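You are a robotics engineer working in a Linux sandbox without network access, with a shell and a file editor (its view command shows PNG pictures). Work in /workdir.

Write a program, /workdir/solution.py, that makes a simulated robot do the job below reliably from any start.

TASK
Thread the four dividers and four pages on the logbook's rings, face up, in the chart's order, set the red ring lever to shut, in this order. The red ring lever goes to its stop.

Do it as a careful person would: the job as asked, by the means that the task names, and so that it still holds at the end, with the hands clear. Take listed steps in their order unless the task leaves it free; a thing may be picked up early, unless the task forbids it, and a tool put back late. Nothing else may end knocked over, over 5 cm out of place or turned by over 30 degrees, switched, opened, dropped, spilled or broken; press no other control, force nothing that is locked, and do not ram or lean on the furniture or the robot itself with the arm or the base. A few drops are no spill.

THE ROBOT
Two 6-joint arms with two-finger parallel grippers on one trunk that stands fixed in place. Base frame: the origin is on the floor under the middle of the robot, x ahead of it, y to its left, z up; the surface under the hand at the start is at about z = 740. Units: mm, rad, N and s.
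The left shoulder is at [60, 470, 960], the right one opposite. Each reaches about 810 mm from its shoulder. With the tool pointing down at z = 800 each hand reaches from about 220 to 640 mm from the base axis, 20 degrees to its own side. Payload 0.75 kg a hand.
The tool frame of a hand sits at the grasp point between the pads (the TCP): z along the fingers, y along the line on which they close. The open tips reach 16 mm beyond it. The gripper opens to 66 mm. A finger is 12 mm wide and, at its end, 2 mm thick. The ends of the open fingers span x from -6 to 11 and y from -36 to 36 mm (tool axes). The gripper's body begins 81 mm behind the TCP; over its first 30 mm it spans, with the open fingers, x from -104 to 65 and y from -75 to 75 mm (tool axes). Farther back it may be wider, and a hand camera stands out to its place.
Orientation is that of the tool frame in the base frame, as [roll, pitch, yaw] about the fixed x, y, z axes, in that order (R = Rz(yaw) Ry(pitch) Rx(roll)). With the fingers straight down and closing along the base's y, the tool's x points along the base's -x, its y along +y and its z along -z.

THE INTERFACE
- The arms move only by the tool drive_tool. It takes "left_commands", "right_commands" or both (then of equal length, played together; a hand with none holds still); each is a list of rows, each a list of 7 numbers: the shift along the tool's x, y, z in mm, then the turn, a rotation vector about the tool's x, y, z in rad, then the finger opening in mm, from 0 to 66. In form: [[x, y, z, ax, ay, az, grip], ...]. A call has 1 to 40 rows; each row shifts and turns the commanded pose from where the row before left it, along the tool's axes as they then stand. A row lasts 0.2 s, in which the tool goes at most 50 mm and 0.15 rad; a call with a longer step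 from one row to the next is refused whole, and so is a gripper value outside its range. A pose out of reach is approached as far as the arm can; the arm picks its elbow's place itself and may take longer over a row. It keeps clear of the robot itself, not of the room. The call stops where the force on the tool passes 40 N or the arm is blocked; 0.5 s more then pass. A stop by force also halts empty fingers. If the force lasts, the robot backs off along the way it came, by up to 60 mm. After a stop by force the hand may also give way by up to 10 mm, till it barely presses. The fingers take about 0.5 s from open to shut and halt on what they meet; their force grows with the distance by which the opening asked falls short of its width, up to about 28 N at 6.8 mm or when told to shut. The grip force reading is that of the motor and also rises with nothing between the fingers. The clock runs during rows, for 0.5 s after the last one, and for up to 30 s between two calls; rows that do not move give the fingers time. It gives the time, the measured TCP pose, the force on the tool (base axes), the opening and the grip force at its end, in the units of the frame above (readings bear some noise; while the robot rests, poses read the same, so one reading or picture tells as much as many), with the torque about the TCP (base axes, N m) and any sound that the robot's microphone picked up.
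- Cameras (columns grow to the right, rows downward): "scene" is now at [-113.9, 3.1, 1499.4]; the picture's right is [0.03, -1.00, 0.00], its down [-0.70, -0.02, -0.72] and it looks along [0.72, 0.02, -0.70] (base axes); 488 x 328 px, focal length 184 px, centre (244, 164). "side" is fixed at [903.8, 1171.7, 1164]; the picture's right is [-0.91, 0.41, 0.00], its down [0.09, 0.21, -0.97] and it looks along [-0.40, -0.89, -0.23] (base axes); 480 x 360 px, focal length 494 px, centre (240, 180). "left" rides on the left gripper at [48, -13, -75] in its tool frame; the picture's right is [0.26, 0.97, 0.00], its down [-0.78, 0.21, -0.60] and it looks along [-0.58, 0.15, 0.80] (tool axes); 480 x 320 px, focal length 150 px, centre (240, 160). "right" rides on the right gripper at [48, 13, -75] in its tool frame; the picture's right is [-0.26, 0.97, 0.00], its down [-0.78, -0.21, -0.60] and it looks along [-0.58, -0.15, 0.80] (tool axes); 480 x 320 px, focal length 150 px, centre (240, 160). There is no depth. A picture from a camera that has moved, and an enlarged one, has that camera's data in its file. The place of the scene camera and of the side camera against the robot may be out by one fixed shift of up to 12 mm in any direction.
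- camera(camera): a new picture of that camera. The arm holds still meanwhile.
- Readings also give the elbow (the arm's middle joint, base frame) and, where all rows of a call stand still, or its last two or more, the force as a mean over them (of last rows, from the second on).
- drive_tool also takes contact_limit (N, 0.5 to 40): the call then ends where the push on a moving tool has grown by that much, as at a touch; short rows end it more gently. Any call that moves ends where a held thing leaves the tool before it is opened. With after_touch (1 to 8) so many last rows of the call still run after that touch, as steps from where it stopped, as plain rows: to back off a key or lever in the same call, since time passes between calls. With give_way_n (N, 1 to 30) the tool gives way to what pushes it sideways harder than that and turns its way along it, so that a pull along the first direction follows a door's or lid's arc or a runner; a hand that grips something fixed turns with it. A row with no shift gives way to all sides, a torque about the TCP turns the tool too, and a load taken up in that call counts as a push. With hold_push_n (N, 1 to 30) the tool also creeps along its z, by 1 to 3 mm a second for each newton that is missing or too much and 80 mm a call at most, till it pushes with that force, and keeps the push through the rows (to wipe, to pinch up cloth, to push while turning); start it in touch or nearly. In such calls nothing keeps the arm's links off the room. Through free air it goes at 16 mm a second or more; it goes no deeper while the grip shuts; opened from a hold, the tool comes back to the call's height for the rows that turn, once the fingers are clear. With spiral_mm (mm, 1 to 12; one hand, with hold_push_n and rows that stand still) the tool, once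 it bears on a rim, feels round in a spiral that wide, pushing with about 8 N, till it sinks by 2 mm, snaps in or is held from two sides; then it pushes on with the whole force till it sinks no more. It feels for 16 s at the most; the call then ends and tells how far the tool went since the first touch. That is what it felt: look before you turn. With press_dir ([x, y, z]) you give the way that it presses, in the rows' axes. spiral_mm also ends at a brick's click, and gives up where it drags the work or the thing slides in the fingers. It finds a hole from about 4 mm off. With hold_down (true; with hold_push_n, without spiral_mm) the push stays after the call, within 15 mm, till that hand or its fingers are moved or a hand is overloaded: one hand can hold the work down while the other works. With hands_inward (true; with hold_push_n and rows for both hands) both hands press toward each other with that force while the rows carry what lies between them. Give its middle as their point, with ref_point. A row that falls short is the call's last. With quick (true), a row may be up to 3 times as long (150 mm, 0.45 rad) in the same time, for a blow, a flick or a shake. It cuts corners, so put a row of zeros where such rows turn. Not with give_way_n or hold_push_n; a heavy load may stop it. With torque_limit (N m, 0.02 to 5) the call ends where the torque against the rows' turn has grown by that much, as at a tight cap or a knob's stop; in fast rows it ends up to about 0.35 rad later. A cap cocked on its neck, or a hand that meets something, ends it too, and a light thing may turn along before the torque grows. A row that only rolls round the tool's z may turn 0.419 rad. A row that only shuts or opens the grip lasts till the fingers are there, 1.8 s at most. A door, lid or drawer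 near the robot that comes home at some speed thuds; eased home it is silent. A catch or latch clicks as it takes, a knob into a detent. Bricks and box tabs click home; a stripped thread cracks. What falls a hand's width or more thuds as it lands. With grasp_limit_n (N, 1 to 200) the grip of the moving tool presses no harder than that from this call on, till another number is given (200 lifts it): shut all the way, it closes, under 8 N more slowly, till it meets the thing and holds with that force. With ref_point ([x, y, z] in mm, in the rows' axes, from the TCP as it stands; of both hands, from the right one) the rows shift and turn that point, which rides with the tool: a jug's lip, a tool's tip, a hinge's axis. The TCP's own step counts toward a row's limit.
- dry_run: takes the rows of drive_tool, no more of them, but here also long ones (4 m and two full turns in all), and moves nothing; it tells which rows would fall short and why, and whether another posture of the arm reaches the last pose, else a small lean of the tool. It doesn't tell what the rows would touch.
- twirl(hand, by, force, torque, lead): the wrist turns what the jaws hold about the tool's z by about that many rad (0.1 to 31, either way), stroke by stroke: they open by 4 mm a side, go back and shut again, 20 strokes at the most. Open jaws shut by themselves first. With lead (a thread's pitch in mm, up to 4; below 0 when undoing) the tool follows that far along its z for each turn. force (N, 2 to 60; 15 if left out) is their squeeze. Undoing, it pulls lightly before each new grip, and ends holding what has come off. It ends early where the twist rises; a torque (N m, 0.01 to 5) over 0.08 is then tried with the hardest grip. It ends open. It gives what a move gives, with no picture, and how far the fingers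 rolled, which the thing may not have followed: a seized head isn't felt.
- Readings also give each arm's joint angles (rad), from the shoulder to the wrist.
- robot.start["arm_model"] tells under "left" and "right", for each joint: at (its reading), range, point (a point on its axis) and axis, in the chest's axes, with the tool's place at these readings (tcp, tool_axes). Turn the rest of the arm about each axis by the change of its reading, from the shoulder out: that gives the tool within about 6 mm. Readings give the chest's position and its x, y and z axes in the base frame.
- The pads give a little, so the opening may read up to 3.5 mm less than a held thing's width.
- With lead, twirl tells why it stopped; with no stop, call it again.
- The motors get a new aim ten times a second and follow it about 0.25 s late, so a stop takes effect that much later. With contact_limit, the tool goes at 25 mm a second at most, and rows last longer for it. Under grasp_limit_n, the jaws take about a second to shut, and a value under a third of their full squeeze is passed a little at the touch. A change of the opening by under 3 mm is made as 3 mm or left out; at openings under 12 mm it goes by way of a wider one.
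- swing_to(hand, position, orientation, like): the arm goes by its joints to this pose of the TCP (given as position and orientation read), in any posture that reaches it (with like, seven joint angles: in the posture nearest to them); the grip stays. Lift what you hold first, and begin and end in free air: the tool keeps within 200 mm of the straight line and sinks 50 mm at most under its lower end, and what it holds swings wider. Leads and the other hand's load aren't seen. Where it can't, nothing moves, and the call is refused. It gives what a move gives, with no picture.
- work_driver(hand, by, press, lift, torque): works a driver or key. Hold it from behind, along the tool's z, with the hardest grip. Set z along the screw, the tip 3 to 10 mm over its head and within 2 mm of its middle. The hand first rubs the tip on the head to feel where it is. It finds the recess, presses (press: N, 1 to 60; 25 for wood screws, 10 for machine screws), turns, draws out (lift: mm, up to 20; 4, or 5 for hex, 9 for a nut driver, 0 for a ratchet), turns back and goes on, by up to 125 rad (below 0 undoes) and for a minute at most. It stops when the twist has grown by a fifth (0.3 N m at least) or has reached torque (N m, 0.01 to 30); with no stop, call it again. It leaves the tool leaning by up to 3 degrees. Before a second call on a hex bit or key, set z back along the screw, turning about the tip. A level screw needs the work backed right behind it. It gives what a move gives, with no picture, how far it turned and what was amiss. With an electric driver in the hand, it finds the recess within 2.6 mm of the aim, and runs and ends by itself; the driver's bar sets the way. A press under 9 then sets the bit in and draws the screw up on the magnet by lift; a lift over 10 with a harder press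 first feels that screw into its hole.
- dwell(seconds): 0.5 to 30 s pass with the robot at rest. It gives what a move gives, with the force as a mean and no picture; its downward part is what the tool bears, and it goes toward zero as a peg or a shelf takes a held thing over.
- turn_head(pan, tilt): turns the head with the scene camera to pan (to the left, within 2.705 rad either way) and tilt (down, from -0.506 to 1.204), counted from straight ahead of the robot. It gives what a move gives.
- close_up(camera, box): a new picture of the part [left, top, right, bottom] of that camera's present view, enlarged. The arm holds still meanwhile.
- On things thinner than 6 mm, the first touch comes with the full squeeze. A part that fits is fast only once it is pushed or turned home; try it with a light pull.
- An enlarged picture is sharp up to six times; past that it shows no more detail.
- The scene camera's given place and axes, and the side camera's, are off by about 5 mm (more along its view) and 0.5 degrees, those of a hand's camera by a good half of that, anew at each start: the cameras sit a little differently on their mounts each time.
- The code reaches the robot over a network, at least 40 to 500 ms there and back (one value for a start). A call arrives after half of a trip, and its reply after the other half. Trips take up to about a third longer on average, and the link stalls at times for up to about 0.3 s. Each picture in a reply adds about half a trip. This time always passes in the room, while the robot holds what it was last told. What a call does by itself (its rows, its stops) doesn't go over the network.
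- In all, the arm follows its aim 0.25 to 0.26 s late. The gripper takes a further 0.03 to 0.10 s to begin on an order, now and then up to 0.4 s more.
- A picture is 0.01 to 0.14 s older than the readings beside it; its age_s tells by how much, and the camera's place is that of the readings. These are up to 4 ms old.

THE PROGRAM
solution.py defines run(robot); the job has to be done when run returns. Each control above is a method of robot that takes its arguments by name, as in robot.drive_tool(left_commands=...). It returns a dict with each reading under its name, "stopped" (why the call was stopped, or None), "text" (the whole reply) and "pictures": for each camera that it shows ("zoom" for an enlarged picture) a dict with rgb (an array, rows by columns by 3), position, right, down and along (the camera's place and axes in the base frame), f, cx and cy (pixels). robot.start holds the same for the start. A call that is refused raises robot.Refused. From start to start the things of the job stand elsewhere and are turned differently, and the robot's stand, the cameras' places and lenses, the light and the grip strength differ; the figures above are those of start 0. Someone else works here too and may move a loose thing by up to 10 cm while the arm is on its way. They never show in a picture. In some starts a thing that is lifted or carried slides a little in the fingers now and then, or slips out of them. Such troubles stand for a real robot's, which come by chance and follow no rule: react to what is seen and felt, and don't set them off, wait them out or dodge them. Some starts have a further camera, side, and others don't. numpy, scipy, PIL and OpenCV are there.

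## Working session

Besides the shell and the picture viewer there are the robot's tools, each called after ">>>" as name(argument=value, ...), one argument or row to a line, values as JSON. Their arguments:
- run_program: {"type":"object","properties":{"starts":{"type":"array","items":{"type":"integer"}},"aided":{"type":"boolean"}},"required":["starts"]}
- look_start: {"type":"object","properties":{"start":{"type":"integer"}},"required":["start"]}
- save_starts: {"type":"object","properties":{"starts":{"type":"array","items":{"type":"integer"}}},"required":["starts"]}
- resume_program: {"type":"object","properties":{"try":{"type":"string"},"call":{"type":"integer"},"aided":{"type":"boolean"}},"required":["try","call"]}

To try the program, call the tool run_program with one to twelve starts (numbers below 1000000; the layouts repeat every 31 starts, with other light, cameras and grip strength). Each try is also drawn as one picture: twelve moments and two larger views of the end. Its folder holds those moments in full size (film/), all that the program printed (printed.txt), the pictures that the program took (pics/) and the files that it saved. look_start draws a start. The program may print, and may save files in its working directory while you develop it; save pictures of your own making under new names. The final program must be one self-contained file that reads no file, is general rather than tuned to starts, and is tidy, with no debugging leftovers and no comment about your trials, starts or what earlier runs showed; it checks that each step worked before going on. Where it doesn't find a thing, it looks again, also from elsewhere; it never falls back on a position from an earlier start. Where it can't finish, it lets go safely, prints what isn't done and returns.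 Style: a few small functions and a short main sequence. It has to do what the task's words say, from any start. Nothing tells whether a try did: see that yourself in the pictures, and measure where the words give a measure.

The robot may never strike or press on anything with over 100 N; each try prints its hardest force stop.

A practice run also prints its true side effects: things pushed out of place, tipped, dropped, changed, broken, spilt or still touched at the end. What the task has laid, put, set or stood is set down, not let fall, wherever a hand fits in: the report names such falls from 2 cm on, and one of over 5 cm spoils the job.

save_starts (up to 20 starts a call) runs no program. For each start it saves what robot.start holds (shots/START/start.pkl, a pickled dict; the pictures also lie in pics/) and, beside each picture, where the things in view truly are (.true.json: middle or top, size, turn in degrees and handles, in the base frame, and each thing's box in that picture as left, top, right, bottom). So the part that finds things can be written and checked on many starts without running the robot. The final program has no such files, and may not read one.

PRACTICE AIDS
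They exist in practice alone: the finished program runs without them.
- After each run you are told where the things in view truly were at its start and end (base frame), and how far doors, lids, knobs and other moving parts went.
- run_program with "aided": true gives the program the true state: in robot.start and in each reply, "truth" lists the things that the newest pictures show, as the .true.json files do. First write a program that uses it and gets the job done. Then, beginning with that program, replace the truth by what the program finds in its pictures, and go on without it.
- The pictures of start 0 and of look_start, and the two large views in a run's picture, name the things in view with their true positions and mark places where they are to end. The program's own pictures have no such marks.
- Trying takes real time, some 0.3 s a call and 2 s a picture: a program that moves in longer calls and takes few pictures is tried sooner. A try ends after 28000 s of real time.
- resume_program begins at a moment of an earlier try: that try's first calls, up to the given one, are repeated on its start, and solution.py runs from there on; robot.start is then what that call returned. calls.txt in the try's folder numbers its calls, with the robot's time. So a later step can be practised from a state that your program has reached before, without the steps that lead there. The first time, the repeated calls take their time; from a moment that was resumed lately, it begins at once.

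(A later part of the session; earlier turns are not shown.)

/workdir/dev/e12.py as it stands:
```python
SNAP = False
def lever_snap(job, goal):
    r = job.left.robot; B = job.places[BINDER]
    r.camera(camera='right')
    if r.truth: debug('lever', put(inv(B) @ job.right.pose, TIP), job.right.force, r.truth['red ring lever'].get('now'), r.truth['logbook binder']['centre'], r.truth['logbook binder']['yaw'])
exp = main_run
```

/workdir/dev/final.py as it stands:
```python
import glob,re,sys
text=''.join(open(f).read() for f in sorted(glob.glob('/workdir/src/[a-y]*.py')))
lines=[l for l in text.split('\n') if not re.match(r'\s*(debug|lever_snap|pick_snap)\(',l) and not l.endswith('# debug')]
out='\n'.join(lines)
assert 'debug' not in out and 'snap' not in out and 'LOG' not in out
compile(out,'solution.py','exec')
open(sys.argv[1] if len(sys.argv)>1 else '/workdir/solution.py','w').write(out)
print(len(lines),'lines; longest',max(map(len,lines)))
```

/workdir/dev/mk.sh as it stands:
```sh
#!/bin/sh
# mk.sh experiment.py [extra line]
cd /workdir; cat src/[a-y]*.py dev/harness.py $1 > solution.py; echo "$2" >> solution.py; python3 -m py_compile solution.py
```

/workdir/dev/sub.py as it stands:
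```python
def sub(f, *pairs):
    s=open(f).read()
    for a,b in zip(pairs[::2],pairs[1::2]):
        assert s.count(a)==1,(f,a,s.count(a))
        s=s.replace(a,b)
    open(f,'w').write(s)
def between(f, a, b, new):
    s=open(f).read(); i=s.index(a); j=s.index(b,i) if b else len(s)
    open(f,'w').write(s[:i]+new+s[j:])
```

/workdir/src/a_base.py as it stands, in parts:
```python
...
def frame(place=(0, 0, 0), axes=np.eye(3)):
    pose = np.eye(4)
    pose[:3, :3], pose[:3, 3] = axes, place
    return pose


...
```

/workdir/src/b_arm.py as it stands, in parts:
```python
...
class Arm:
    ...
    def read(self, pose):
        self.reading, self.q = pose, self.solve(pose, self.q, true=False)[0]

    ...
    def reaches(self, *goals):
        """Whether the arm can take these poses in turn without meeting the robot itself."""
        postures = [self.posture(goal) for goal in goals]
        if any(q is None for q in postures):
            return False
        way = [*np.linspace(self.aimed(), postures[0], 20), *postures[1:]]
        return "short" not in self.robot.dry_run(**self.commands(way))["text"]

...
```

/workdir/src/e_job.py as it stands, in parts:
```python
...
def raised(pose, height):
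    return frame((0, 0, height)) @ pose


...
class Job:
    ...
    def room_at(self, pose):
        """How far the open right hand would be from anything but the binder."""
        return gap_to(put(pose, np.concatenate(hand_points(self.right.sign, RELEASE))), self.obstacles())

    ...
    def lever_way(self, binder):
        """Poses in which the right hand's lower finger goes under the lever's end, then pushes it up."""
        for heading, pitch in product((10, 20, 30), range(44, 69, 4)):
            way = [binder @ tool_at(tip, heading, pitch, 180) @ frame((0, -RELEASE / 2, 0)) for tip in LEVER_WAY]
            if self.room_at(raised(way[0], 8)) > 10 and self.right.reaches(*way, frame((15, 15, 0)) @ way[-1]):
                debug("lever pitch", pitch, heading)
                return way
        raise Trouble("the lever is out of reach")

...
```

>>> run_program(
  starts=[26,20,18,10,21,3],
  aided=true,
)

```text
start 26: the program ran to its end; ended at 94 s after 73 calls; force stops 0; side effects: none; picture: runs/070_start26/film.png
truly, at the start (base frame, mm): blue divider middle [554.0, 263.0, 786.0], turned -91.0 degrees; shut down page middle [380.0, -254.0, 762.0], its own corners [[295.0, -204.0, 761.0], [294.0, -312.0, 762.0], [465.0, -312.0, 762.0], [465.0, -204.0, 762.0]], 100% lying open; green divider middle [555.0, -408.0, 786.0], turned -85.0 degrees; cameras page middle [380.0, 436.0, 762.0], its own corners [[295.0, 486.0, 761.0], [295.0, 378.0, 761.0], [465.0, 378.0, 762.0], [465.0, 486.0, 762.0]], 100% lying open; yellow divider middle [541.0, 449.0, 786.0], turned -86.0 degrees; batteries page middle [380.0, -388.0, 762.0], its own corners [[295.0, -338.0, 761.0], [295.0, -446.0, 761.0], [465.0, -446.0, 762.0], [465.0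, -338.0, 762.0]], 100% lying open; red divider middle [568.0, -250.0, 786.0], turned -90.0 degrees; start up page middle [380.0, 302.0, 762.0], its own corners [[295.0, 352.0, 761.0], [295.0, 244.0, 761.0], [465.0, 244.0, 762.0], [465.0, 352.0, 762.0]], 100% lying open; logbook binder middle [510.0, -69.0, 756.0], turned -107.0 degrees; red ring lever middle [445.0, 18.0, 751.0], turned to 45.0 degrees (shut 0.0, open 45.0); logbook ring bow middle [532.0, 5.0, 774.0], turned to 45.0 degrees (shut 0.0, open 45.0); logbook spine middle [540.0, 30.0, 741.0], turned to -0.0 degrees (shut 90.0, open 0.0); logbook front cover middle [570.0, 128.0, 741.0], turned to -0.0 degrees (shut 90.0, open 0.0)
truly, at the end (base frame, mm): blue divider middle [554.0, 263.0, 786.0], turned -91.0 degrees; shut down page middle [380.0, -254.0, 762.0], its own corners [[295.0, -204.0, 761.0], [294.0, -312.0, 762.0], [465.0, -312.0, 762.0], [465.0, -204.0, 762.0]], 100% lying open; green divider middle [555.0, -408.0, 786.0], turned -85.0 degrees; cameras page middle [380.0, 436.0, 762.0], its own corners [[295.0, 486.0, 761.0], [295.0, 378.0, 761.0], [465.0, 378.0, 762.0], [465.0, 486.0, 762.0]], 100% lying open; yellow divider middle [541.0, 449.0, 786.0], turned -86.0 degrees; batteries page middle [380.0, -388.0, 762.0], its own corners [[295.0, -338.0, 761.0], [295.0, -446.0, 761.0], [465.0, -446.0, 762.0], [465.0, -338.0, 762.0]], 100% lying open; red divider middle [568.0, -250.0, 786.0], turned -90.0 degrees; start up page middle [380.0, 302.0, 762.0], its own corners [[295.0, 352.0, 761.0], [295.0, 244.0, 761.0], [465.0, 244.0, 762.0], [465.0, 352.0, 762.0]], 100% lying open; logbook binder middle [509.0, -68.0, 756.0], turned -107.0 degrees; red ring lever middle [453.0, 16.0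, 761.0], turned to -0.0 degrees (shut 0.0, open 45.0)
truly, parts that move: red ring lever turns from 0 (shut) to 45 (open) degrees: 45 at the start, -0 to 45 on the way, -0 at the end; logbook ring bow turns from 0 (shut) to 45 (open) degrees: 45 at the start, -0 to 45 on the way, -0 at the end; logbook spine turns from 90 (shut) to 0 (open) degrees: -0 at the start, -0 to -0 on the way, -0 at the end; logbook front cover turns from 90 (shut) to 0 (open) degrees: -0 at the start, -0 to -0 on the way, -0 at the end

start 20: the program ran to its end; ended at 86 s after 69 calls; force stops 0; side effects: none; picture: runs/070_start20/film.png
truly, at the start (base frame, mm): blue divider middle [572.0, 173.0, 786.0], turned -90.0 degrees; shut down page middle [380.0, -354.0, 762.0], its own corners [[294.0, -304.0, 761.0], [294.0, -412.0, 762.0], [465.0, -412.0, 762.0], [465.0, -304.0, 762.0]], 100% lying open; green divider middle [546.0, -517.0, 786.0], turned -97.0 degrees; cameras page middle [380.0, 336.0, 762.0], its own corners [[295.0, 386.0, 761.0], [295.0, 278.0, 761.0], [466.0, 278.0, 762.0], [466.0, 386.0, 762.0]], 100% lying open; yellow divider middle [549.0, 345.0, 786.0], turned -96.0 degrees; batteries page middle [380.0, -488.0, 762.0], its own corners [[294.0, -438.0, 761.0], [294.0, -546.0, 761.0], [465.0, -546.0, 762.0], [465.0, -438.0, 762.0]], 100% lying open; red divider middle [568.0, -350.0, 786.0], turned -90.0 degrees; start up page middle [380.0, 202.0, 762.0], its own corners [[295.0, 252.0, 761.0], [295.0, 144.0, 761.0], [466.0, 144.0, 762.0], [466.0, 252.0, 762.0]], 100% lying open; logbook binder middle [439.0, -184.0, 756.0], turned -94.0 degrees; red ring lever middle [357.0, -114.0, 751.0], turned to 45.0 degrees (shut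 0.0, open 45.0); logbook front cover middle [455.0, 20.0, 741.0], turned to -0.0 degrees (shut 90.0, open 0.0); logbook ring bow middle [445.0, -108.0, 774.0], turned to 45.0 degrees (shut 0.0, open 45.0); logbook spine middle [447.0, -82.0, 741.0], turned to -0.0 degrees (shut 90.0, open 0.0)
truly, at the end (base frame, mm): blue divider middle [572.0, 173.0, 786.0], turned -90.0 degrees; shut down page middle [380.0, -354.0, 762.0], its own corners [[294.0, -304.0, 761.0], [294.0, -412.0, 762.0], [465.0, -412.0, 762.0], [465.0, -304.0, 762.0]], 100% lying open; green divider middle [546.0, -517.0, 786.0], turned -97.0 degrees; cameras page middle [380.0, 336.0, 762.0], its own corners [[295.0, 386.0, 761.0], [295.0, 278.0, 761.0], [466.0, 278.0, 762.0], [466.0, 386.0, 762.0]], 100% lying open; yellow divider middle [549.0, 345.0, 786.0], turned -96.0 degrees; batteries page middle [380.0, -488.0, 762.0], its own corners [[294.0, -438.0, 761.0], [294.0, -546.0, 761.0], [465.0, -546.0, 762.0], [465.0, -438.0, 762.0]], 100% lying open; red divider middle [568.0, -350.0, 786.0], turned -90.0 degrees; start up page middle [380.0, 202.0, 762.0], its own corners [[295.0, 252.0, 761.0], [295.0, 144.0, 761.0], [466.0, 144.0, 762.0], [466.0, 252.0, 762.0]], 100% lying open; logbook binder middle [439.0, -184.0, 756.0], turned -94.0 degrees; red ring lever middle [365.0, -114.0, 761.0], turned to -0.0 degrees (shut 0.0, open 45.0); logbook ring bow middle [443.0, -131.0, 775.0], turned to -0.0 degrees (shut 0.0, open 45.0)
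truly, parts that move: red ring lever turns from 0 (shut) to 45 (open) degrees: 45 at the start, -0 to 45 on the way, -0 at the end; logbook front cover turns from 90 (shut) to 0 (open) degrees: -0 at the start, -0 to -0 on the way, -0 at the end; logbook ring bow turns from 0 (shut) to 45 (open) degrees: 45 at the start, -0 to 45 on the way, -0 at the end; logbook spine turns from 90 (shut) to 0 (open) degrees: -0 at the start, -0 to -0 on the way, -0 at the end

start 18: the program ran to its end; ended at 100 s after 73 calls; force stops 0; side effects: none; picture: runs/070_start18/film.png
truly, at the start (base frame, mm): blue divider middle [562.0, 288.0, 786.0], turned -90.0 degrees; shut down page middle [380.0, -254.0, 762.0], its own corners [[294.0, -204.0, 761.0], [294.0, -312.0, 762.0], [465.0, -312.0, 762.0], [465.0, -204.0, 762.0]], 100% lying open; green divider middle [561.0, -400.0, 786.0], turned -91.0 degrees; cameras page middle [380.0, 436.0, 762.0], its own corners [[295.0, 486.0, 761.0], [295.0, 378.0, 761.0], [466.0, 378.0, 762.0], [466.0, 486.0, 762.0]], 100% lying open; yellow divider middle [553.0, 440.0, 786.0], turned -89.0 degrees; batteries page middle [380.0, -388.0, 762.0], its own corners [[294.0, -338.0, 761.0], [294.0, -446.0, 761.0], [465.0, -446.0, 762.0], [465.0, -338.0, 762.0]], 100% lying open; red divider middle [568.0, -250.0, 786.0], turned -90.0 degrees; start up page middle [380.0, 302.0, 762.0], its own corners [[295.0, 352.0, 761.0], [295.0, 244.0, 761.0], [466.0, 244.0, 762.0], [466.0, 352.0, 762.0]], 100% lying open; logbook binder middle [503.0, -70.0, 756.0], turned -79.0 degrees; red ring lever middle [406.0, -24.0, 751.0], turned to 45.0 degrees (shut 0.0, open 45.0); logbook front cover middle [464.0, 132.0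, 741.0], turned to -0.0 degrees (shut 90.0, open 0.0); logbook ring bow middle [488.0, 6.0, 774.0], turned to 45.0 degrees (shut 0.0, open 45.0); logbook spine middle [484.0, 31.0, 741.0], turned to -0.0 degrees (shut 90.0, open 0.0)
truly, at the end (base frame, mm): blue divider middle [562.0, 288.0, 786.0], turned -90.0 degrees; shut down page middle [380.0, -254.0, 762.0], its own corners [[294.0, -204.0, 761.0], [294.0, -312.0, 762.0], [465.0, -312.0, 762.0], [465.0, -204.0, 762.0]], 100% lying open; green divider middle [561.0, -400.0, 786.0], turned -91.0 degrees; cameras page middle [380.0, 436.0, 762.0], its own corners [[295.0, 486.0, 761.0], [295.0, 378.0, 761.0], [466.0, 378.0, 762.0], [466.0, 486.0, 762.0]], 100% lying open; yellow divider middle [553.0, 440.0, 786.0], turned -89.0 degrees; batteries page middle [380.0, -388.0, 762.0], its own corners [[294.0, -338.0, 761.0], [294.0, -446.0, 761.0], [465.0, -446.0, 762.0], [465.0, -338.0, 762.0]], 100% lying open; red divider middle [568.0, -250.0, 786.0], turned -90.0 degrees; start up page middle [380.0, 302.0, 762.0], its own corners [[295.0, 352.0, 761.0], [295.0, 244.0, 761.0], [466.0, 244.0, 762.0], [466.0, 352.0, 762.0]], 100% lying open; logbook binder middle [502.0, -66.0, 756.0], turned -79.0 degrees; red ring lever middle [412.0, -19.0, 761.0], turned to -0.0 degrees (shut 0.0, open 45.0)
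truly, parts that move: red ring lever turns from 0 (shut) to 45 (open) degrees: 45 at the start, -0 to 45 on the way, -0 at the end; logbook front cover turns from 90 (shut) to 0 (open) degrees: -0 at the start, -0 to -0 on the way, -0 at the end; logbook ring bow turns from 0 (shut) to 45 (open) degrees: 45 at the start, -0 to 45 on the way, -0 at the end; logbook spine turns from 90 (shut) to 0 (open) degrees: -0 at the start, -0 to -0 on the way, -0 at the end

start 10: the program ran to its end; ended at 73 s after 69 calls; force stops 0; side effects: none; picture: runs/070_start10/film.png
truly, at the start (base frame, mm): blue divider middle [548.0, 171.0, 786.0], turned -85.0 degrees; shut down page middle [380.0, -354.0, 762.0], its own corners [[295.0, -304.0, 761.0], [294.0, -412.0, 762.0], [465.0, -412.0, 762.0], [465.0, -304.0, 762.0]], 100% lying open; green divider middle [545.0, -516.0, 786.0], turned -88.0 degrees; cameras page middle [380.0, 336.0, 762.0], its own corners [[295.0, 386.0, 761.0], [295.0, 278.0, 761.0], [465.0, 278.0, 762.0], [465.0, 386.0, 762.0]], 100% lying open; yellow divider middle [560.0, 341.0, 786.0], turned -96.0 degrees; batteries page middle [380.0, -488.0, 762.0], its own corners [[295.0, -438.0, 761.0], [295.0, -546.0, 761.0], [465.0, -546.0, 762.0], [465.0, -438.0, 762.0]], 100% lying open; red divider middle [568.0, -350.0, 786.0], turned -90.0 degrees; start up page middle [380.0, 202.0, 762.0], its own corners [[295.0, 252.0, 761.0], [295.0, 144.0, 761.0], [465.0, 144.0, 762.0], [465.0, 252.0, 762.0]], 100% lying open; logbook binder middle [418.0, -182.0, 756.0], turned -91.0 degrees; red ring lever middle [333.0, -116.0, 751.0], turned to 45.0 degrees (shut 0.0, open 45.0); logbook front cover middle [423.0, 23.0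, 741.0], turned to -0.0 degrees (shut 90.0, open 0.0); logbook ring bow middle [420.0, -105.0, 774.0], turned to 45.0 degrees (shut 0.0, open 45.0); logbook spine middle [421.0, -79.0, 741.0], turned to -0.0 degrees (shut 90.0, open 0.0)
truly, at the end (base frame, mm): blue divider middle [548.0, 171.0, 786.0], turned -85.0 degrees; shut down page middle [380.0, -354.0, 762.0], its own corners [[295.0, -304.0, 761.0], [294.0, -412.0, 762.0], [465.0, -412.0, 762.0], [465.0, -304.0, 762.0]], 100% lying open; green divider middle [545.0, -516.0, 786.0], turned -88.0 degrees; cameras page middle [380.0, 336.0, 762.0], its own corners [[295.0, 386.0, 761.0], [295.0, 278.0, 761.0], [465.0, 278.0, 762.0], [465.0, 386.0, 762.0]], 100% lying open; yellow divider middle [560.0, 341.0, 786.0], turned -96.0 degrees; batteries page middle [380.0, -488.0, 762.0], its own corners [[295.0, -438.0, 761.0], [295.0, -546.0, 761.0], [465.0, -546.0, 762.0], [465.0, -438.0, 762.0]], 100% lying open; red divider middle [568.0, -350.0, 786.0], turned -90.0 degrees; start up page middle [380.0, 202.0, 762.0], its own corners [[295.0, 252.0, 761.0], [295.0, 144.0, 761.0], [465.0, 144.0, 762.0], [465.0, 252.0, 762.0]], 100% lying open; logbook binder middle [416.0, -179.0, 756.0], turned -91.0 degrees; red ring lever middle [338.0, -114.0, 761.0], turned to -0.0 degrees (shut 0.0, open 45.0); logbook ring bow middle [417.0, -126.0, 775.0], turned to -0.0 degrees (shut 0.0, open 45.0)
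truly, parts that move: red ring lever turns from 0 (shut) to 45 (open) degrees: 45 at the start, -0 to 45 on the way, -0 at the end; logbook front cover turns from 90 (shut) to 0 (open) degrees: -0 at the start, -0 to -0 on the way, -0 at the end; logbook ring bow turns from 0 (shut) to 45 (open) degrees: 45 at the start, -0 to 45 on the way, -0 at the end; logbook spine turns from 90 (shut) to 0 (open) degrees: -0 at the start, -0 to -0 on the way, -0 at the end

start 21: the program ran to its end; ended at 93 s after 69 calls; force stops 0; side effects: none; picture: runs/070_start21/film.png
truly, at the start (base frame, mm): blue divider middle [558.0, 231.0, 786.0], turned -86.0 degrees; shut down page middle [380.0, -304.0, 762.0], its own corners [[294.0, -254.0, 761.0], [294.0, -362.0, 762.0], [465.0, -362.0, 762.0], [465.0, -254.0, 762.0]], 100% lying open; green divider middle [555.0, -461.0, 786.0], turned -85.0 degrees; cameras page middle [380.0, 386.0, 762.0], its own corners [[295.0, 436.0, 761.0], [295.0, 328.0, 761.0], [466.0, 328.0, 762.0], [466.0, 436.0, 762.0]], 100% lying open; yellow divider middle [545.0, 391.0, 786.0], turned -95.0 degrees; batteries page middle [380.0, -438.0, 762.0], its own corners [[294.0, -388.0, 761.0], [294.0, -496.0, 761.0], [465.0, -496.0, 762.0], [465.0, -388.0, 762.0]], 100% lying open; red divider middle [568.0, -300.0, 786.0], turned -90.0 degrees; start up page middle [380.0, 252.0, 762.0], its own corners [[295.0, 302.0, 761.0], [295.0, 194.0, 761.0], [466.0, 194.0, 762.0], [466.0, 302.0, 762.0]], 100% lying open; logbook binder middle [426.0, -118.0, 756.0], turned -81.0 degrees; red ring lever middle [330.0, -69.0, 751.0], turned to 45.0 degrees (shut 0.0, open 45.0); logbook ring bow middle [413.0, -42.0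, 774.0], turned to 45.0 degrees (shut 0.0, open 45.0); logbook front cover middle [393.0, 85.0, 741.0], turned to -0.0 degrees (shut 90.0, open 0.0); logbook spine middle [409.0, -16.0, 741.0], turned to -0.0 degrees (shut 90.0, open 0.0)
truly, at the end (base frame, mm): blue divider middle [558.0, 231.0, 786.0], turned -86.0 degrees; shut down page middle [380.0, -304.0, 762.0], its own corners [[294.0, -254.0, 761.0], [294.0, -362.0, 762.0], [465.0, -362.0, 762.0], [465.0, -254.0, 762.0]], 100% lying open; green divider middle [555.0, -461.0, 786.0], turned -85.0 degrees; cameras page middle [380.0, 386.0, 762.0], its own corners [[295.0, 436.0, 761.0], [295.0, 328.0, 761.0], [466.0, 328.0, 762.0], [466.0, 436.0, 762.0]], 100% lying open; yellow divider middle [545.0, 391.0, 786.0], turned -95.0 degrees; batteries page middle [380.0, -438.0, 762.0], its own corners [[294.0, -388.0, 761.0], [294.0, -496.0, 761.0], [465.0, -496.0, 762.0], [465.0, -388.0, 762.0]], 100% lying open; red divider middle [568.0, -300.0, 786.0], turned -90.0 degrees; start up page middle [380.0, 252.0, 762.0], its own corners [[295.0, 302.0, 761.0], [295.0, 194.0, 761.0], [466.0, 194.0, 762.0], [466.0, 302.0, 762.0]], 100% lying open; logbook binder middle [427.0, -117.0, 756.0], turned -80.0 degrees; red ring lever middle [339.0, -67.0, 761.0], turned to -0.0 degrees (shut 0.0, open 45.0)
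truly, parts that move: red ring lever turns from 0 (shut) to 45 (open) degrees: 45 at the start, -0 to 45 on the way, -0 at the end; logbook ring bow turns from 0 (shut) to 45 (open) degrees: 45 at the start, -0 to 45 on the way, -0 at the end; logbook front cover turns from 90 (shut) to 0 (open) degrees: -0 at the start, -0 to -0 on the way, -0 at the end; logbook spine turns from 90 (shut) to 0 (open) degrees: -0 at the start, -0 to -0 on the way, -0 at the end

start 3: the program ran to its end; ended at 82 s after 72 calls; force stops 0; side effects: none; picture: runs/070_start3/film.png
truly, at the start (base frame, mm): blue divider middle [565.0, 286.0, 786.0], turned -91.0 degrees; shut down page middle [380.0, -254.0, 762.0], its own corners [[295.0, -204.0, 761.0], [294.0, -312.0, 762.0], [465.0, -312.0, 762.0], [465.0, -204.0, 762.0]], 100% lying open; green divider middle [558.0, -407.0, 786.0], turned -91.0 degrees; cameras page middle [380.0, 436.0, 762.0], its own corners [[295.0, 486.0, 761.0], [295.0, 378.0, 761.0], [465.0, 378.0, 762.0], [465.0, 486.0, 762.0]], 100% lying open; yellow divider middle [564.0, 455.0, 786.0], turned -87.0 degrees; batteries page middle [380.0, -388.0, 762.0], its own corners [[295.0, -338.0, 761.0], [295.0, -446.0, 761.0], [465.0, -446.0, 762.0], [465.0, -338.0, 762.0]], 100% lying open; red divider middle [569.0, -247.0, 786.0], turned -91.0 degrees; start up page middle [380.0, 302.0, 762.0], its own corners [[295.0, 352.0, 761.0], [295.0, 244.0, 761.0], [465.0, 244.0, 762.0], [465.0, 352.0, 762.0]], 100% lying open; logbook binder middle [510.0, -64.0, 756.0], turned -88.0 degrees; red ring lever middle [420.0, -3.0, 751.0], turned to 45.0 degrees (shut 0.0, open 45.0); logbook ring bow middle [507.0, 13.0, 774.0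], turned to 45.0 degrees (shut 0.0, open 45.0); logbook spine middle [506.0, 39.0, 741.0], turned to -0.0 degrees (shut 90.0, open 0.0); logbook front cover middle [502.0, 141.0, 741.0], turned to -0.0 degrees (shut 90.0, open 0.0)
truly, at the end (base frame, mm): blue divider middle [565.0, 286.0, 786.0], turned -91.0 degrees; shut down page middle [380.0, -254.0, 762.0], its own corners [[295.0, -204.0, 761.0], [294.0, -312.0, 762.0], [465.0, -312.0, 762.0], [465.0, -204.0, 762.0]], 100% lying open; green divider middle [558.0, -407.0, 786.0], turned -91.0 degrees; cameras page middle [380.0, 436.0, 762.0], its own corners [[295.0, 486.0, 761.0], [295.0, 378.0, 761.0], [465.0, 378.0, 762.0], [465.0, 486.0, 762.0]], 100% lying open; yellow divider middle [564.0, 455.0, 786.0], turned -87.0 degrees; batteries page middle [380.0, -388.0, 762.0], its own corners [[295.0, -338.0, 761.0], [295.0, -446.0, 761.0], [465.0, -446.0, 762.0], [465.0, -338.0, 762.0]], 100% lying open; red divider middle [569.0, -247.0, 786.0], turned -91.0 degrees; start up page middle [380.0, 302.0, 762.0], its own corners [[295.0, 352.0, 761.0], [295.0, 244.0, 761.0], [465.0, 244.0, 762.0], [465.0, 352.0, 762.0]], 100% lying open; logbook binder middle [509.0, -63.0, 756.0], turned -88.0 degrees; red ring lever middle [428.0, -2.0, 761.0], turned to -0.0 degrees (shut 0.0, open 45.0)
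truly, parts that move: red ring lever turns from 0 (shut) to 45 (open) degrees: 45 at the start, -0 to 45 on the way, -0 at the end; logbook ring bow turns from 0 (shut) to 45 (open) degrees: 45 at the start, -0 to 45 on the way, -0 at the end; logbook spine turns from 90 (shut) to 0 (open) degrees: -0 at the start, -0 to -0 on the way, -0 at the end; logbook front cover turns from 90 (shut) to 0 (open) degrees: -0 at the start, -0 to -0 on the way, -0 at the end
```

```bash
cd /workdir; for s in 26 20 18 10 21 3; do echo == $s; sed -n '/^2[56] lever pitch/,$p' runs/070_start$s/dbg.txt | cut -c1-150; done
```

```text
== 26
26 lever pitch 44 10
28 fix right [ 4.4  0.4 -5.8  0.4  0.1 -2.1] 0.7 214 219
30 fix right [-0.3  0.4 -0.   0.   0.1 -0. ] 0.4 235 240
30 target 0.98 [ 0. -0.  0.]
32 spine -60 45
34 fix left [-2.7 -4.2  3.8  0.1  0.   0.6] 0.2 144 145
38 lever [-109.5   34.7   44.5] [-0.6 -1.6  1.6] L [23.3 63.8  3.8] [-4.7  3.   7.6] 45.0 [461.0, 13.0, 746.0] -107.0
44 lever [-107.8   33.5   10.5] [ 3.3  5.9 -0.4] L [23.3 63.8  3.8] [-4.7  3.   7.6] 45.0 [461.0, 13.0, 746.0] -107.0
50 lever [-98.9  34.5   6.3] [-0.5 -2.8  1.1] L [23.3 63.8  3.8] [-4.7  3.   7.6] 45.0 [461.0, 13.0, 746.0] -107.0
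55 lever [-91.   32.7   3. ] [-2.6 -4.1  2.5] L [23.3 63.8  3.8] [-4.7  3.   7.6] 45.0 [461.0, 13.0, 746.0] -107.0
61 lever [-89.3  30.1   5.2] [ 0.4  0.6 -2.4] L [23.3 63.8  3.8] [-4.7  3.   7.6] 42.8 [461.0, 13.0, 746.0] -107.0
67 lever [-83.5  33.1  22. ] [ 3.2  5.3 -0.7] L [23.3 63.8  3.8] [-4.7  3.   7.6] -0.0 [461.0, 13.0, 746.0] -107.0
72 check ('binder', 'white') 0.96 [-0.6  0.3  0.1]
73 red 0.0
== 20
26 lever pitch 44 10
28 fix right [ 6.5  1.   0.6 -0.5  1.1 -1.3] 0.7 215 219
30 fix right [-0.3  0.   0.3  0.2  0.1 -0.1] 0.6 229 236
30 target 0.97 [0. 0. 0.]
32 spine -70 45
34 fix left [ 4.3 -9.4 -0.9 -0.7  0.3  0.1] 1.0 145 148
38 lever [-104.1   33.8   48. ] [-1.3 -2.7  2.1] L [22.2 64.2  4.4] [-0.5  1.9  6.6] 45.0 [374.0, -116.0, 746.0] -95.0
44 lever [-107.1   32.5   12.5] [ 0.2 -0.6 -0.4] L [22.2 64.2  4.4] [-0.5  1.9  6.6] 45.0 [374.0, -116.0, 746.0] -95.0
49 lever [-99.2  32.9   4.7] [-1.3  1.2  1. ] L [22.2 64.2  4.4] [-0.5  1.9  6.6] 45.0 [374.0, -116.0, 746.0] -95.0
53 lever [-90.4  32.1   2.6] [-0.8  0.4 -0.1] L [22.2 64.2  4.4] [-0.5  1.9  6.6] 45.0 [374.0, -116.0, 746.0] -95.0
59 lever [-87.6  32.4  11.3] [ 0.1 -1.2 -1.7] L [22.2 64.2  4.4] [-0.5  1.9  6.6] 29.2 [374.0, -116.0, 746.0] -95.0
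63 lever [-82.8  32.8  23.1] [-1.1 -0.1 -1. ] L [22.2 64.2  4.4] [-0.5  1.9  6.6] -0.0 [374.0, -116.0, 746.0] -95.0
68 check ('binder', 'white') 1.0 [-0.3  0.6  0.1]
69 red 0.0
== 18
26 lever pitch 44 10
28 fix right [21.8  7.3 -0.1 -2.2  0.5  5.1] 1.7 218 225
30 fix right [ 1.5  1.6  0.8 -0.   0.3 -0. ] 0.8 231 239
30 target 0.96 [0. 0. 0.]
32 spine -85 55
34 fix left [-5.8  2.1  4.   0.2 -1.1 -3.2] 1.0 145 148
38 lever [-107.6   30.4   43.5] [-0.8 -3.   1.8] L [22.9 62.6  1.5] [1.1 0.3 9. ] 45.0 [422.0, -22.0, 746.0] -79.0
44 lever [-107.5   33.7   12.7] [-0.6 -0.4 -0.1] L [22.9 62.6  1.5] [1.1 0.3 9. ] 45.0 [422.0, -22.0, 746.0] -79.0
50 lever [-100.2   32.4    3.4] [-0.8 -2.6  1.2] L [22.9 62.6  1.5] [1.1 0.3 9. ] 45.0 [422.0, -22.0, 746.0] -79.0
56 lever [-92.9  35.    2.5] [-4.5 -0.3  1.9] L [22.9 62.6  1.5] [1.1 0.3 9. ] 45.0 [423.0, -20.0, 746.0] -79.0
62 lever [-89.3  31.4   8.1] [-1.6 -1.6 -2.4] L [22.9 62.6  1.5] [1.1 0.3 9. ] 37.7 [423.0, -20.0, 746.0] -79.0
67 lever [-82.7  33.2  22.2] [-0.7  0.2  0.1] L [22.9 62.6  1.5] [1.1 0.3 9. ] -0.0 [423.0, -20.0, 746.0] -79.0
72 check ('binder', 'white') 1.0 [-0.9  3.8  0.2]
73 red 0.0
== 10
26 lever pitch 44 10
28 fix right [ 7.3 -1.7  3.2 -1.  -0.1  4.9] 1.3 203 210
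30 fix right [-0.4  0.8  0.1  0.1 -0.1 -0. ] 0.7 233 238
30 target 0.98 [-0.  0. -0.]
32 spine -80 45
34 fix left [-0.3  4.6  8.8  0.6  1.3  4.5] 1.6 150 154
38 lever [-104.5   31.2   43.8] [-0.2 -1.2  1.5] L [22.7 63.4  3.4] [ 0.1 -1.2  5.4] 45.0 [349.0, -117.0, 746.0] -91.0
44 lever [-106.6   33.4   12. ] [-0.6  1.3 -0.4] L [22.7 63.4  3.4] [ 0.1 -1.2  5.4] 45.0 [349.0, -117.0, 746.0] -91.0
48 lever [-98.8  32.5   4.1] [-0.3  0.2 -0.8] L [22.7 63.4  3.4] [ 0.1 -1.2  5.4] 45.0 [349.0, -117.0, 746.0] -91.0
53 lever [-91.2  32.1   2.4] [-0.3 -2.3  3.1] L [22.7 63.4  3.4] [ 0.1 -1.2  5.4] 45.0 [349.0, -117.0, 746.0] -91.0
59 lever [-87.8  33.6  12.3] [ 1.2  0.7 -1.2] L [22.7 63.4  3.4] [ 0.1 -1.2  5.4] 28.1 [349.0, -117.0, 746.0] -91.0
63 lever [-82.8  32.4  22.8] [ 0.   0.9 -1. ] L [22.7 63.4  3.4] [ 0.1 -1.2  5.4] -0.0 [349.0, -117.0, 746.0] -91.0
68 check ('binder', 'white') 1.0 [-2.6  3.1  0.5]
69 red 0.0
== 21
26 lever pitch 64 10
28 fix right [-4.4  4.5 -5.6  1.7  0.6 -5.1] 1.4 219 223
30 fix right [0.  0.9 0.9 0.1 0.  0. ] 0.7 205 211
30 target 0.97 [ 0. -0.  0.]
32 spine -85 55
34 fix left [ 2.6 -9.6  0.3  1.7  1.   1.1] 0.7 161 165
38 lever [-106.6   33.8   47.4] [-1.4 -0.4  1.4] L [20.3 62.3  4.1] [-2.6  3.7  9.5] 45.0 [348.0, -69.0, 746.0] -81.0
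43 lever [-107.1   33.    11.8] [-0.9 -0.2 -1. ] L [20.3 62.3  4.1] [-2.6  3.7  9.5] 45.0 [348.0, -69.0, 746.0] -81.0
49 lever [-100.1   32.7    4.3] [-1.2 -3.2 -0.4] L [20.3 62.3  4.1] [-2.6  3.7  9.5] 45.0 [348.0, -69.0, 746.0] -81.0
54 lever [-91.5  33.7   2.3] [-2.   0.2 -0.7] L [20.3 62.3  4.1] [-2.6  3.7  9.5] 44.2 [349.0, -69.0, 746.0] -81.0
59 lever [-86.7  32.7  11.5] [-1.4 -1.9 -0.8] L [20.3 62.3  4.1] [-2.6  3.7  9.5] -0.0 [349.0, -69.0, 746.0] -81.0
63 lever [-82.4  31.8  22.1] [-0.5 -1.7 -0.9] L [20.3 62.3  4.1] [-2.6  3.7  9.5] -0.0 [349.0, -69.0, 746.0] -81.0
68 check ('binder', 'white') 1.0 [1.7 0.3 0.3]
69 red 0.0
== 3
26 lever pitch 44 10
28 fix right [-0.   4.8 -6.6 -1.2 -1.4 -1.4] 1.0 224 229
30 fix right [-0.9  1.9  0.4 -0.   0.1 -0.2] 1.1 230 240
30 target 0.96 [ 0. -0.  0.]
32 spine -85 55
34 fix left [ 1.9 -4.5 -3.2  0.9 -0.6 -2.1] 0.7 159 162
38 lever [-106.2   30.6   46.4] [-3.  -4.2  1. ] L [21.4 62.9  4. ] [ 0.2 -0.5  7.7] 45.0 [438.0, -4.0, 746.0] -88.0
44 lever [-105.6   31.8   12. ] [-1.1 -1.1 -0.1] L [21.4 62.9  4. ] [ 0.2 -0.5  7.7] 45.0 [438.0, -4.0, 746.0] -88.0
50 lever [-100.4   32.4    1.9] [-0.1 -1.6  0.3] L [21.4 62.9  4. ] [ 0.2 -0.5  7.7] 45.0 [439.0, -4.0, 746.0] -88.0
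54 lever [-91.9  33.6   3.6] [-2.3 -0.1  0.6] L [21.4 62.9  4. ] [ 0.2 -0.5  7.7] 45.0 [439.0, -4.0, 746.0] -88.0
60 lever [-89.1  31.    6.5] [ 1.   2.1 -3.1] L [21.4 62.9  4. ] [ 0.2 -0.5  7.7] 44.6 [439.0, -4.0, 746.0] -88.0
66 lever [-83.6  31.9  20.4] [ 1.7  3.3 -1.9] L [21.4 62.9  4. ] [ 0.2 -0.5  7.7] -0.0 [439.0, -5.0, 746.0] -88.0
71 check ('binder', 'white') 1.0 [-0.7  0.7  0.1]
72 red 0.0
```

```bash
cd /workdir && python3 - <<'E'
exec(open('dev/sub.py').read())
sub('src/e_job.py','''            if self.room_at(raised(way[0], 8)) > 10 and self.right.reaches(*way, frame((15, 15, 0)) @ way[-1]):
''','''            astray = frame((15, 15, 0)) @ way[-1]
            if self.room_at(raised(way[0], 8)) > 10 and self.right.reaches(raised(way[0], 80), *way, astray):
''')
E
rm -rf old/src_f; cp -r src old/src_f; python3 dev/final.py /tmp/final_check.py; sh dev/mk.sh dev/e12.py
```

```text
1164 lines; longest 115
```

>>> run_program(
  starts=[1111,777041,611838,1018,1013,1012,1002,1010,1016,1021,1029,1037],
)

```text
start 1111: the program ran to its end; ended at 890 s after 591 calls; force stops 0; side effects: none; picture: runs/071_start1111/film.png
truly, at the start (base frame, mm): blue divider middle [554.0, 263.0, 786.0], turned -91.0 degrees; shut down page middle [380.0, -254.0, 762.0], its own corners [[295.0, -204.0, 761.0], [294.0, -312.0, 762.0], [465.0, -312.0, 762.0], [465.0, -204.0, 762.0]], 100% lying open; green divider middle [555.0, -408.0, 786.0], turned -85.0 degrees; cameras page middle [380.0, 436.0, 762.0], its own corners [[295.0, 486.0, 761.0], [295.0, 378.0, 761.0], [465.0, 378.0, 762.0], [465.0, 486.0, 762.0]], 100% lying open; yellow divider middle [541.0, 449.0, 786.0], turned -86.0 degrees; batteries page middle [380.0, -388.0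, 762.0], its own corners [[295.0, -338.0, 761.0], [295.0, -446.0, 761.0], [465.0, -446.0, 762.0], [465.0, -338.0, 762.0]], 100% lying open; red divider middle [568.0, -250.0, 786.0], turned -90.0 degrees; start up page middle [380.0, 302.0, 762.0], its own corners [[295.0, 352.0, 761.0], [295.0, 244.0, 761.0], [465.0, 244.0, 762.0], [465.0, 352.0, 762.0]], 100% lying open; logbook binder middle [510.0, -69.0, 756.0], turned -107.0 degrees; red ring lever middle [445.0, 18.0, 751.0], turned to 45.0 degrees (shut 0.0, open 45.0); logbook front cover middle [570.0, 128.0, 741.0], turned to -0.0 degrees (shut 90.0, open 0.0); logbook ring bow middle [532.0, 5.0, 774.0], turned to 45.0 degrees (shut 0.0, open 45.0); logbook spine middle [540.0, 30.0, 741.0], turned to -0.0 degrees (shut 90.0, open 0.0)
truly, at the end (base frame, mm): blue divider middle [509.0, -80.0, 744.0], turned -107.0 degrees; shut down page middle [508.0, -74.0, 745.0], its own corners [[444.0, 1.0, 745.0], [408.0, -100.0, 745.0], [569.0, -158.0, 745.0], [605.0, -56.0, 745.0]], 100% lying open; green divider middle [509.0, -80.0, 746.0], turned -107.0 degrees; cameras page middle [508.0, -74.0, 747.0], its own corners [[443.0, 1.0, 747.0], [408.0, -102.0, 747.0], [570.0, -157.0, 747.0], [605.0, -54.0, 747.0]], 100% lying open; yellow divider middle [506.0, -79.0, 748.0], turned -108.0 degrees; batteries page middle [507.0, -74.0, 749.0], its own corners [[443.0, 1.0, 749.0], [408.0, -101.0, 749.0], [569.0, -157.0, 748.0], [605.0, -55.0, 749.0]], 100% lying open; red divider middle [507.0, -79.0, 750.0], turned -108.0 degrees; start up page middle [509.0, -76.0, 751.0], its own corners [[442.0, -3.0, 751.0], [410.0, -107.0, 750.0], [574.0, -157.0, 750.0], [605.0, -54.0, 751.0]], 100% lying open; logbook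 binder middle [512.0, -67.0, 756.0], turned -107.0 degrees; red ring lever middle [456.0, 16.0, 761.0], turned to -0.0 degrees (shut 0.0, open 45.0)
truly, parts that move: red ring lever turns from 0 (shut) to 45 (open) degrees: 45 at the start, -0 to 45 on the way, -0 at the end; logbook front cover turns from 90 (shut) to 0 (open) degrees: -0 at the start, -0 to -0 on the way, -0 at the end; logbook ring bow turns from 0 (shut) to 45 (open) degrees: 45 at the start, -0 to 45 on the way, -0 at the end; logbook spine turns from 90 (shut) to 0 (open) degrees: -0 at the start, -0 to -0 on the way, -0 at the end; hole punch lever turns from 0 (shut) to 16 (open) degrees: -0 at the start, -0 to -0 on the way, -0 at the end
All eight sheets are on the rings, and the rings are shut.

start 777041: the program ran to its end; ended at 1054 s after 689 calls; force stops 0; side effects: none; picture: runs/071_start777041/film.png
truly, at the start (base frame, mm): blue divider middle [554.0, 263.0, 786.0], turned -91.0 degrees; shut down page middle [380.0, -254.0, 762.0], its own corners [[294.0, -204.0, 761.0], [294.0, -312.0, 762.0], [465.0, -312.0, 762.0], [465.0, -204.0, 762.0]], 100% lying open; green divider middle [555.0, -408.0, 786.0], turned -85.0 degrees; cameras page middle [380.0, 436.0, 762.0], its own corners [[295.0, 486.0, 761.0], [295.0, 378.0, 761.0], [466.0, 378.0, 762.0], [466.0, 486.0, 762.0]], 100% lying open; yellow divider middle [541.0, 449.0, 786.0], turned -86.0 degrees; batteries page middle [380.0, -388.0, 762.0], its own corners [[294.0, -338.0, 761.0], [294.0, -446.0, 761.0], [465.0, -446.0, 762.0], [465.0, -338.0, 762.0]], 100% lying open; red divider middle [568.0, -250.0, 786.0], turned -90.0 degrees; start up page middle [380.0, 302.0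, 762.0], its own corners [[295.0, 352.0, 761.0], [295.0, 244.0, 761.0], [466.0, 244.0, 762.0], [466.0, 352.0, 762.0]], 100% lying open; logbook binder middle [510.0, -69.0, 756.0], turned -107.0 degrees; red ring lever middle [445.0, 18.0, 751.0], turned to 45.0 degrees (shut 0.0, open 45.0); logbook ring bow middle [532.0, 5.0, 774.0], turned to 45.0 degrees (shut 0.0, open 45.0); logbook spine middle [540.0, 30.0, 741.0], turned to -0.0 degrees (shut 90.0, open 0.0); logbook front cover middle [570.0, 128.0, 741.0], turned to -0.0 degrees (shut 90.0, open 0.0); filing chart middle [786.0, 89.0, 873.0], turned -87.0 degrees
truly, at the end (base frame, mm): blue divider middle [514.0, -81.0, 744.0], turned -106.0 degrees; shut down page middle [513.0, -75.0, 745.0], its own corners [[447.0, 0.0, 745.0], [413.0, -102.0, 745.0], [575.0, -157.0, 745.0], [610.0, -54.0, 745.0]], 100% lying open; green divider middle [511.0, -79.0, 746.0], turned -107.0 degrees; cameras page middle [512.0, -74.0, 747.0], its own corners [[446.0, -1.0, 747.0], [413.0, -104.0, 747.0], [576.0, -156.0, 747.0], [609.0, -53.0, 747.0]], 100% lying open; yellow divider middle [512.0, -80.0, 748.0], turned -106.0 degrees; batteries page middle [513.0, -75.0, 749.0], its own corners [[447.0, -1.0, 749.0], [413.0, -103.0, 749.0], [576.0, -156.0, 749.0], [609.0, -54.0, 749.0]], 100% lying open; red divider middle [511.0, -80.0, 750.0], turned -106.0 degrees; start up page middle [516.0, -77.0, 752.0], its own corners [[447.0, -6.0, 751.0], [419.0, -110.0, 750.0], [583.0, -155.0, 750.0], [612.0, -51.0, 751.0]], 100% lying open; logbook binder middle [517.0, -67.0, 756.0], turned -106.0 degrees; red ring lever middle [459.0, 15.0, 761.0], turned to -0.0 degrees (shut 0.0, open 45.0)
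truly, parts that move: red ring lever turns from 0 (shut) to 45 (open) degrees: 45 at the start, -0 to 45 on the way, -0 at the end; logbook ring bow turns from 0 (shut) to 45 (open) degrees: 45 at the start, -0 to 45 on the way, -0 at the end; logbook spine turns from 90 (shut) to 0 (open) degrees: -0 at the start, -0 to -0 on the way, -0 at the end; logbook front cover turns from 90 (shut) to 0 (open) degrees: -0 at the start, -0 to -0 on the way, -0 at the end; hole punch lever turns from 0 (shut) to 16 (open) degrees: -0 at the start, -0 to -0 on the way, -0 at the end
All eight sheets are on the rings, and the rings are shut.

start 611838: the program ran to its end; ended at 895 s after 689 calls; force stops 0; side effects: none; picture: runs/071_start611838/film.png
truly, at the start (base frame, mm): blue divider middle [565.0, 267.0, 786.0], turned -92.0 degrees; shut down page middle [380.0, -254.0, 762.0], its own corners [[294.0, -204.0, 761.0], [294.0, -312.0, 762.0], [465.0, -312.0, 762.0], [465.0, -204.0, 762.0]], 100% lying open; green divider middle [548.0, -413.0, 786.0], turned -88.0 degrees; cameras page middle [380.0, 436.0, 762.0], its own corners [[295.0, 486.0, 761.0], [295.0, 378.0, 761.0], [466.0, 378.0, 762.0], [466.0, 486.0, 762.0]], 100% lying open; yellow divider middle [549.0, 445.0, 786.0], turned -98.0 degrees; batteries page middle [380.0, -388.0, 762.0], its own corners [[294.0, -338.0, 761.0], [294.0, -446.0, 761.0], [465.0, -446.0, 762.0], [465.0, -338.0, 762.0]], 100% lying open; red divider middle [545.0, -245.0, 786.0], turned -92.0 degrees; start up page middle [380.0, 302.0, 762.0], its own corners [[295.0, 352.0, 761.0], [295.0, 244.0, 761.0], [466.0, 244.0, 762.0], [466.0, 352.0, 762.0]], 100% lying open; logbook binder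 middle [509.0, -64.0, 756.0], turned -85.0 degrees; red ring lever middle [418.0, -7.0, 751.0], turned to 45.0 degrees (shut 0.0, open 45.0); logbook ring bow middle [503.0, 13.0, 774.0], turned to 45.0 degrees (shut 0.0, open 45.0); logbook spine middle [501.0, 39.0, 741.0], turned to -0.0 degrees (shut 90.0, open 0.0); logbook front cover middle [493.0, 141.0, 741.0], turned to -0.0 degrees (shut 90.0, open 0.0)
truly, at the end (base frame, mm): blue divider middle [506.0, -92.0, 756.0], turned -109.0 degrees; shut down page middle [511.0, -91.0, 758.0], its own corners [[444.0, -18.0, 766.0], [412.0, -119.0, 746.0], [576.0, -170.0, 748.0], [607.0, -70.0, 771.0]], 100% lying open; green divider middle [406.0, 61.0, 752.0], turned -104.0 degrees; cameras page middle [380.0, 436.0, 762.0], its own corners [[295.0, 486.0, 761.0], [295.0, 378.0, 761.0], [466.0, 378.0, 762.0], [466.0, 486.0, 762.0]], 100% lying open; yellow divider middle [549.0, 445.0, 786.0], turned -98.0 degrees; batteries page middle [380.0, -388.0, 762.0], its own corners [[294.0, -338.0, 761.0], [294.0, -446.0, 761.0], [465.0, -446.0, 762.0], [465.0, -338.0, 762.0]], 100% lying open; red divider middle [545.0, -245.0, 786.0], turned -92.0 degrees; start up page middle [380.0, 302.0, 762.0], its own corners [[295.0, 352.0, 761.0], [295.0, 244.0, 761.0], [466.0, 244.0, 762.0], [466.0, 352.0, 762.0]], 100% lying open; logbook binder middle [512.0, -82.0, 758.0], turned -108.0 degrees; red ring lever middle [449.0, 5.0, 752.0], turned to 45.0 degrees (shut 0.0, open 45.0)
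truly, parts that move: red ring lever turns from 0 (shut) to 45 (open) degrees: 45 at the start, 45 to 45 on the way, 45 at the end; logbook ring bow turns from 0 (shut) to 45 (open) degrees: 45 at the start, 45 to 45 on the way, 45 at the end; logbook spine turns from 90 (shut) to 0 (open) degrees: -0 at the start, -0 to 1.3 on the way, 1.3 at the end; logbook front cover turns from 90 (shut) to 0 (open) degrees: -0 at the start, -0.5 to -0 on the way, -0 at the end; hole punch lever turns from 0 (shut) to 16 (open) degrees: -0 at the start, -0 to -0 on the way, -0 at the end
A step was broken off, because its holes do not go onto the posts
A step was broken off, because its holes do not go onto the posts
A step was broken off, because its holes do not go onto the posts
A step was broken off, because the binder has been moved
A step was broken off, because its holes do not go onto the posts
Stopped, because a step failed again and again. Not done: the green divider, the green page, the yellow divider, the yellow page, the red divider, the red page, the ring lever.

start 1018: the program ran to its end; ended at 891 s after 561 calls; force stops 0; side effects: none; picture: runs/071_start1018/film.png
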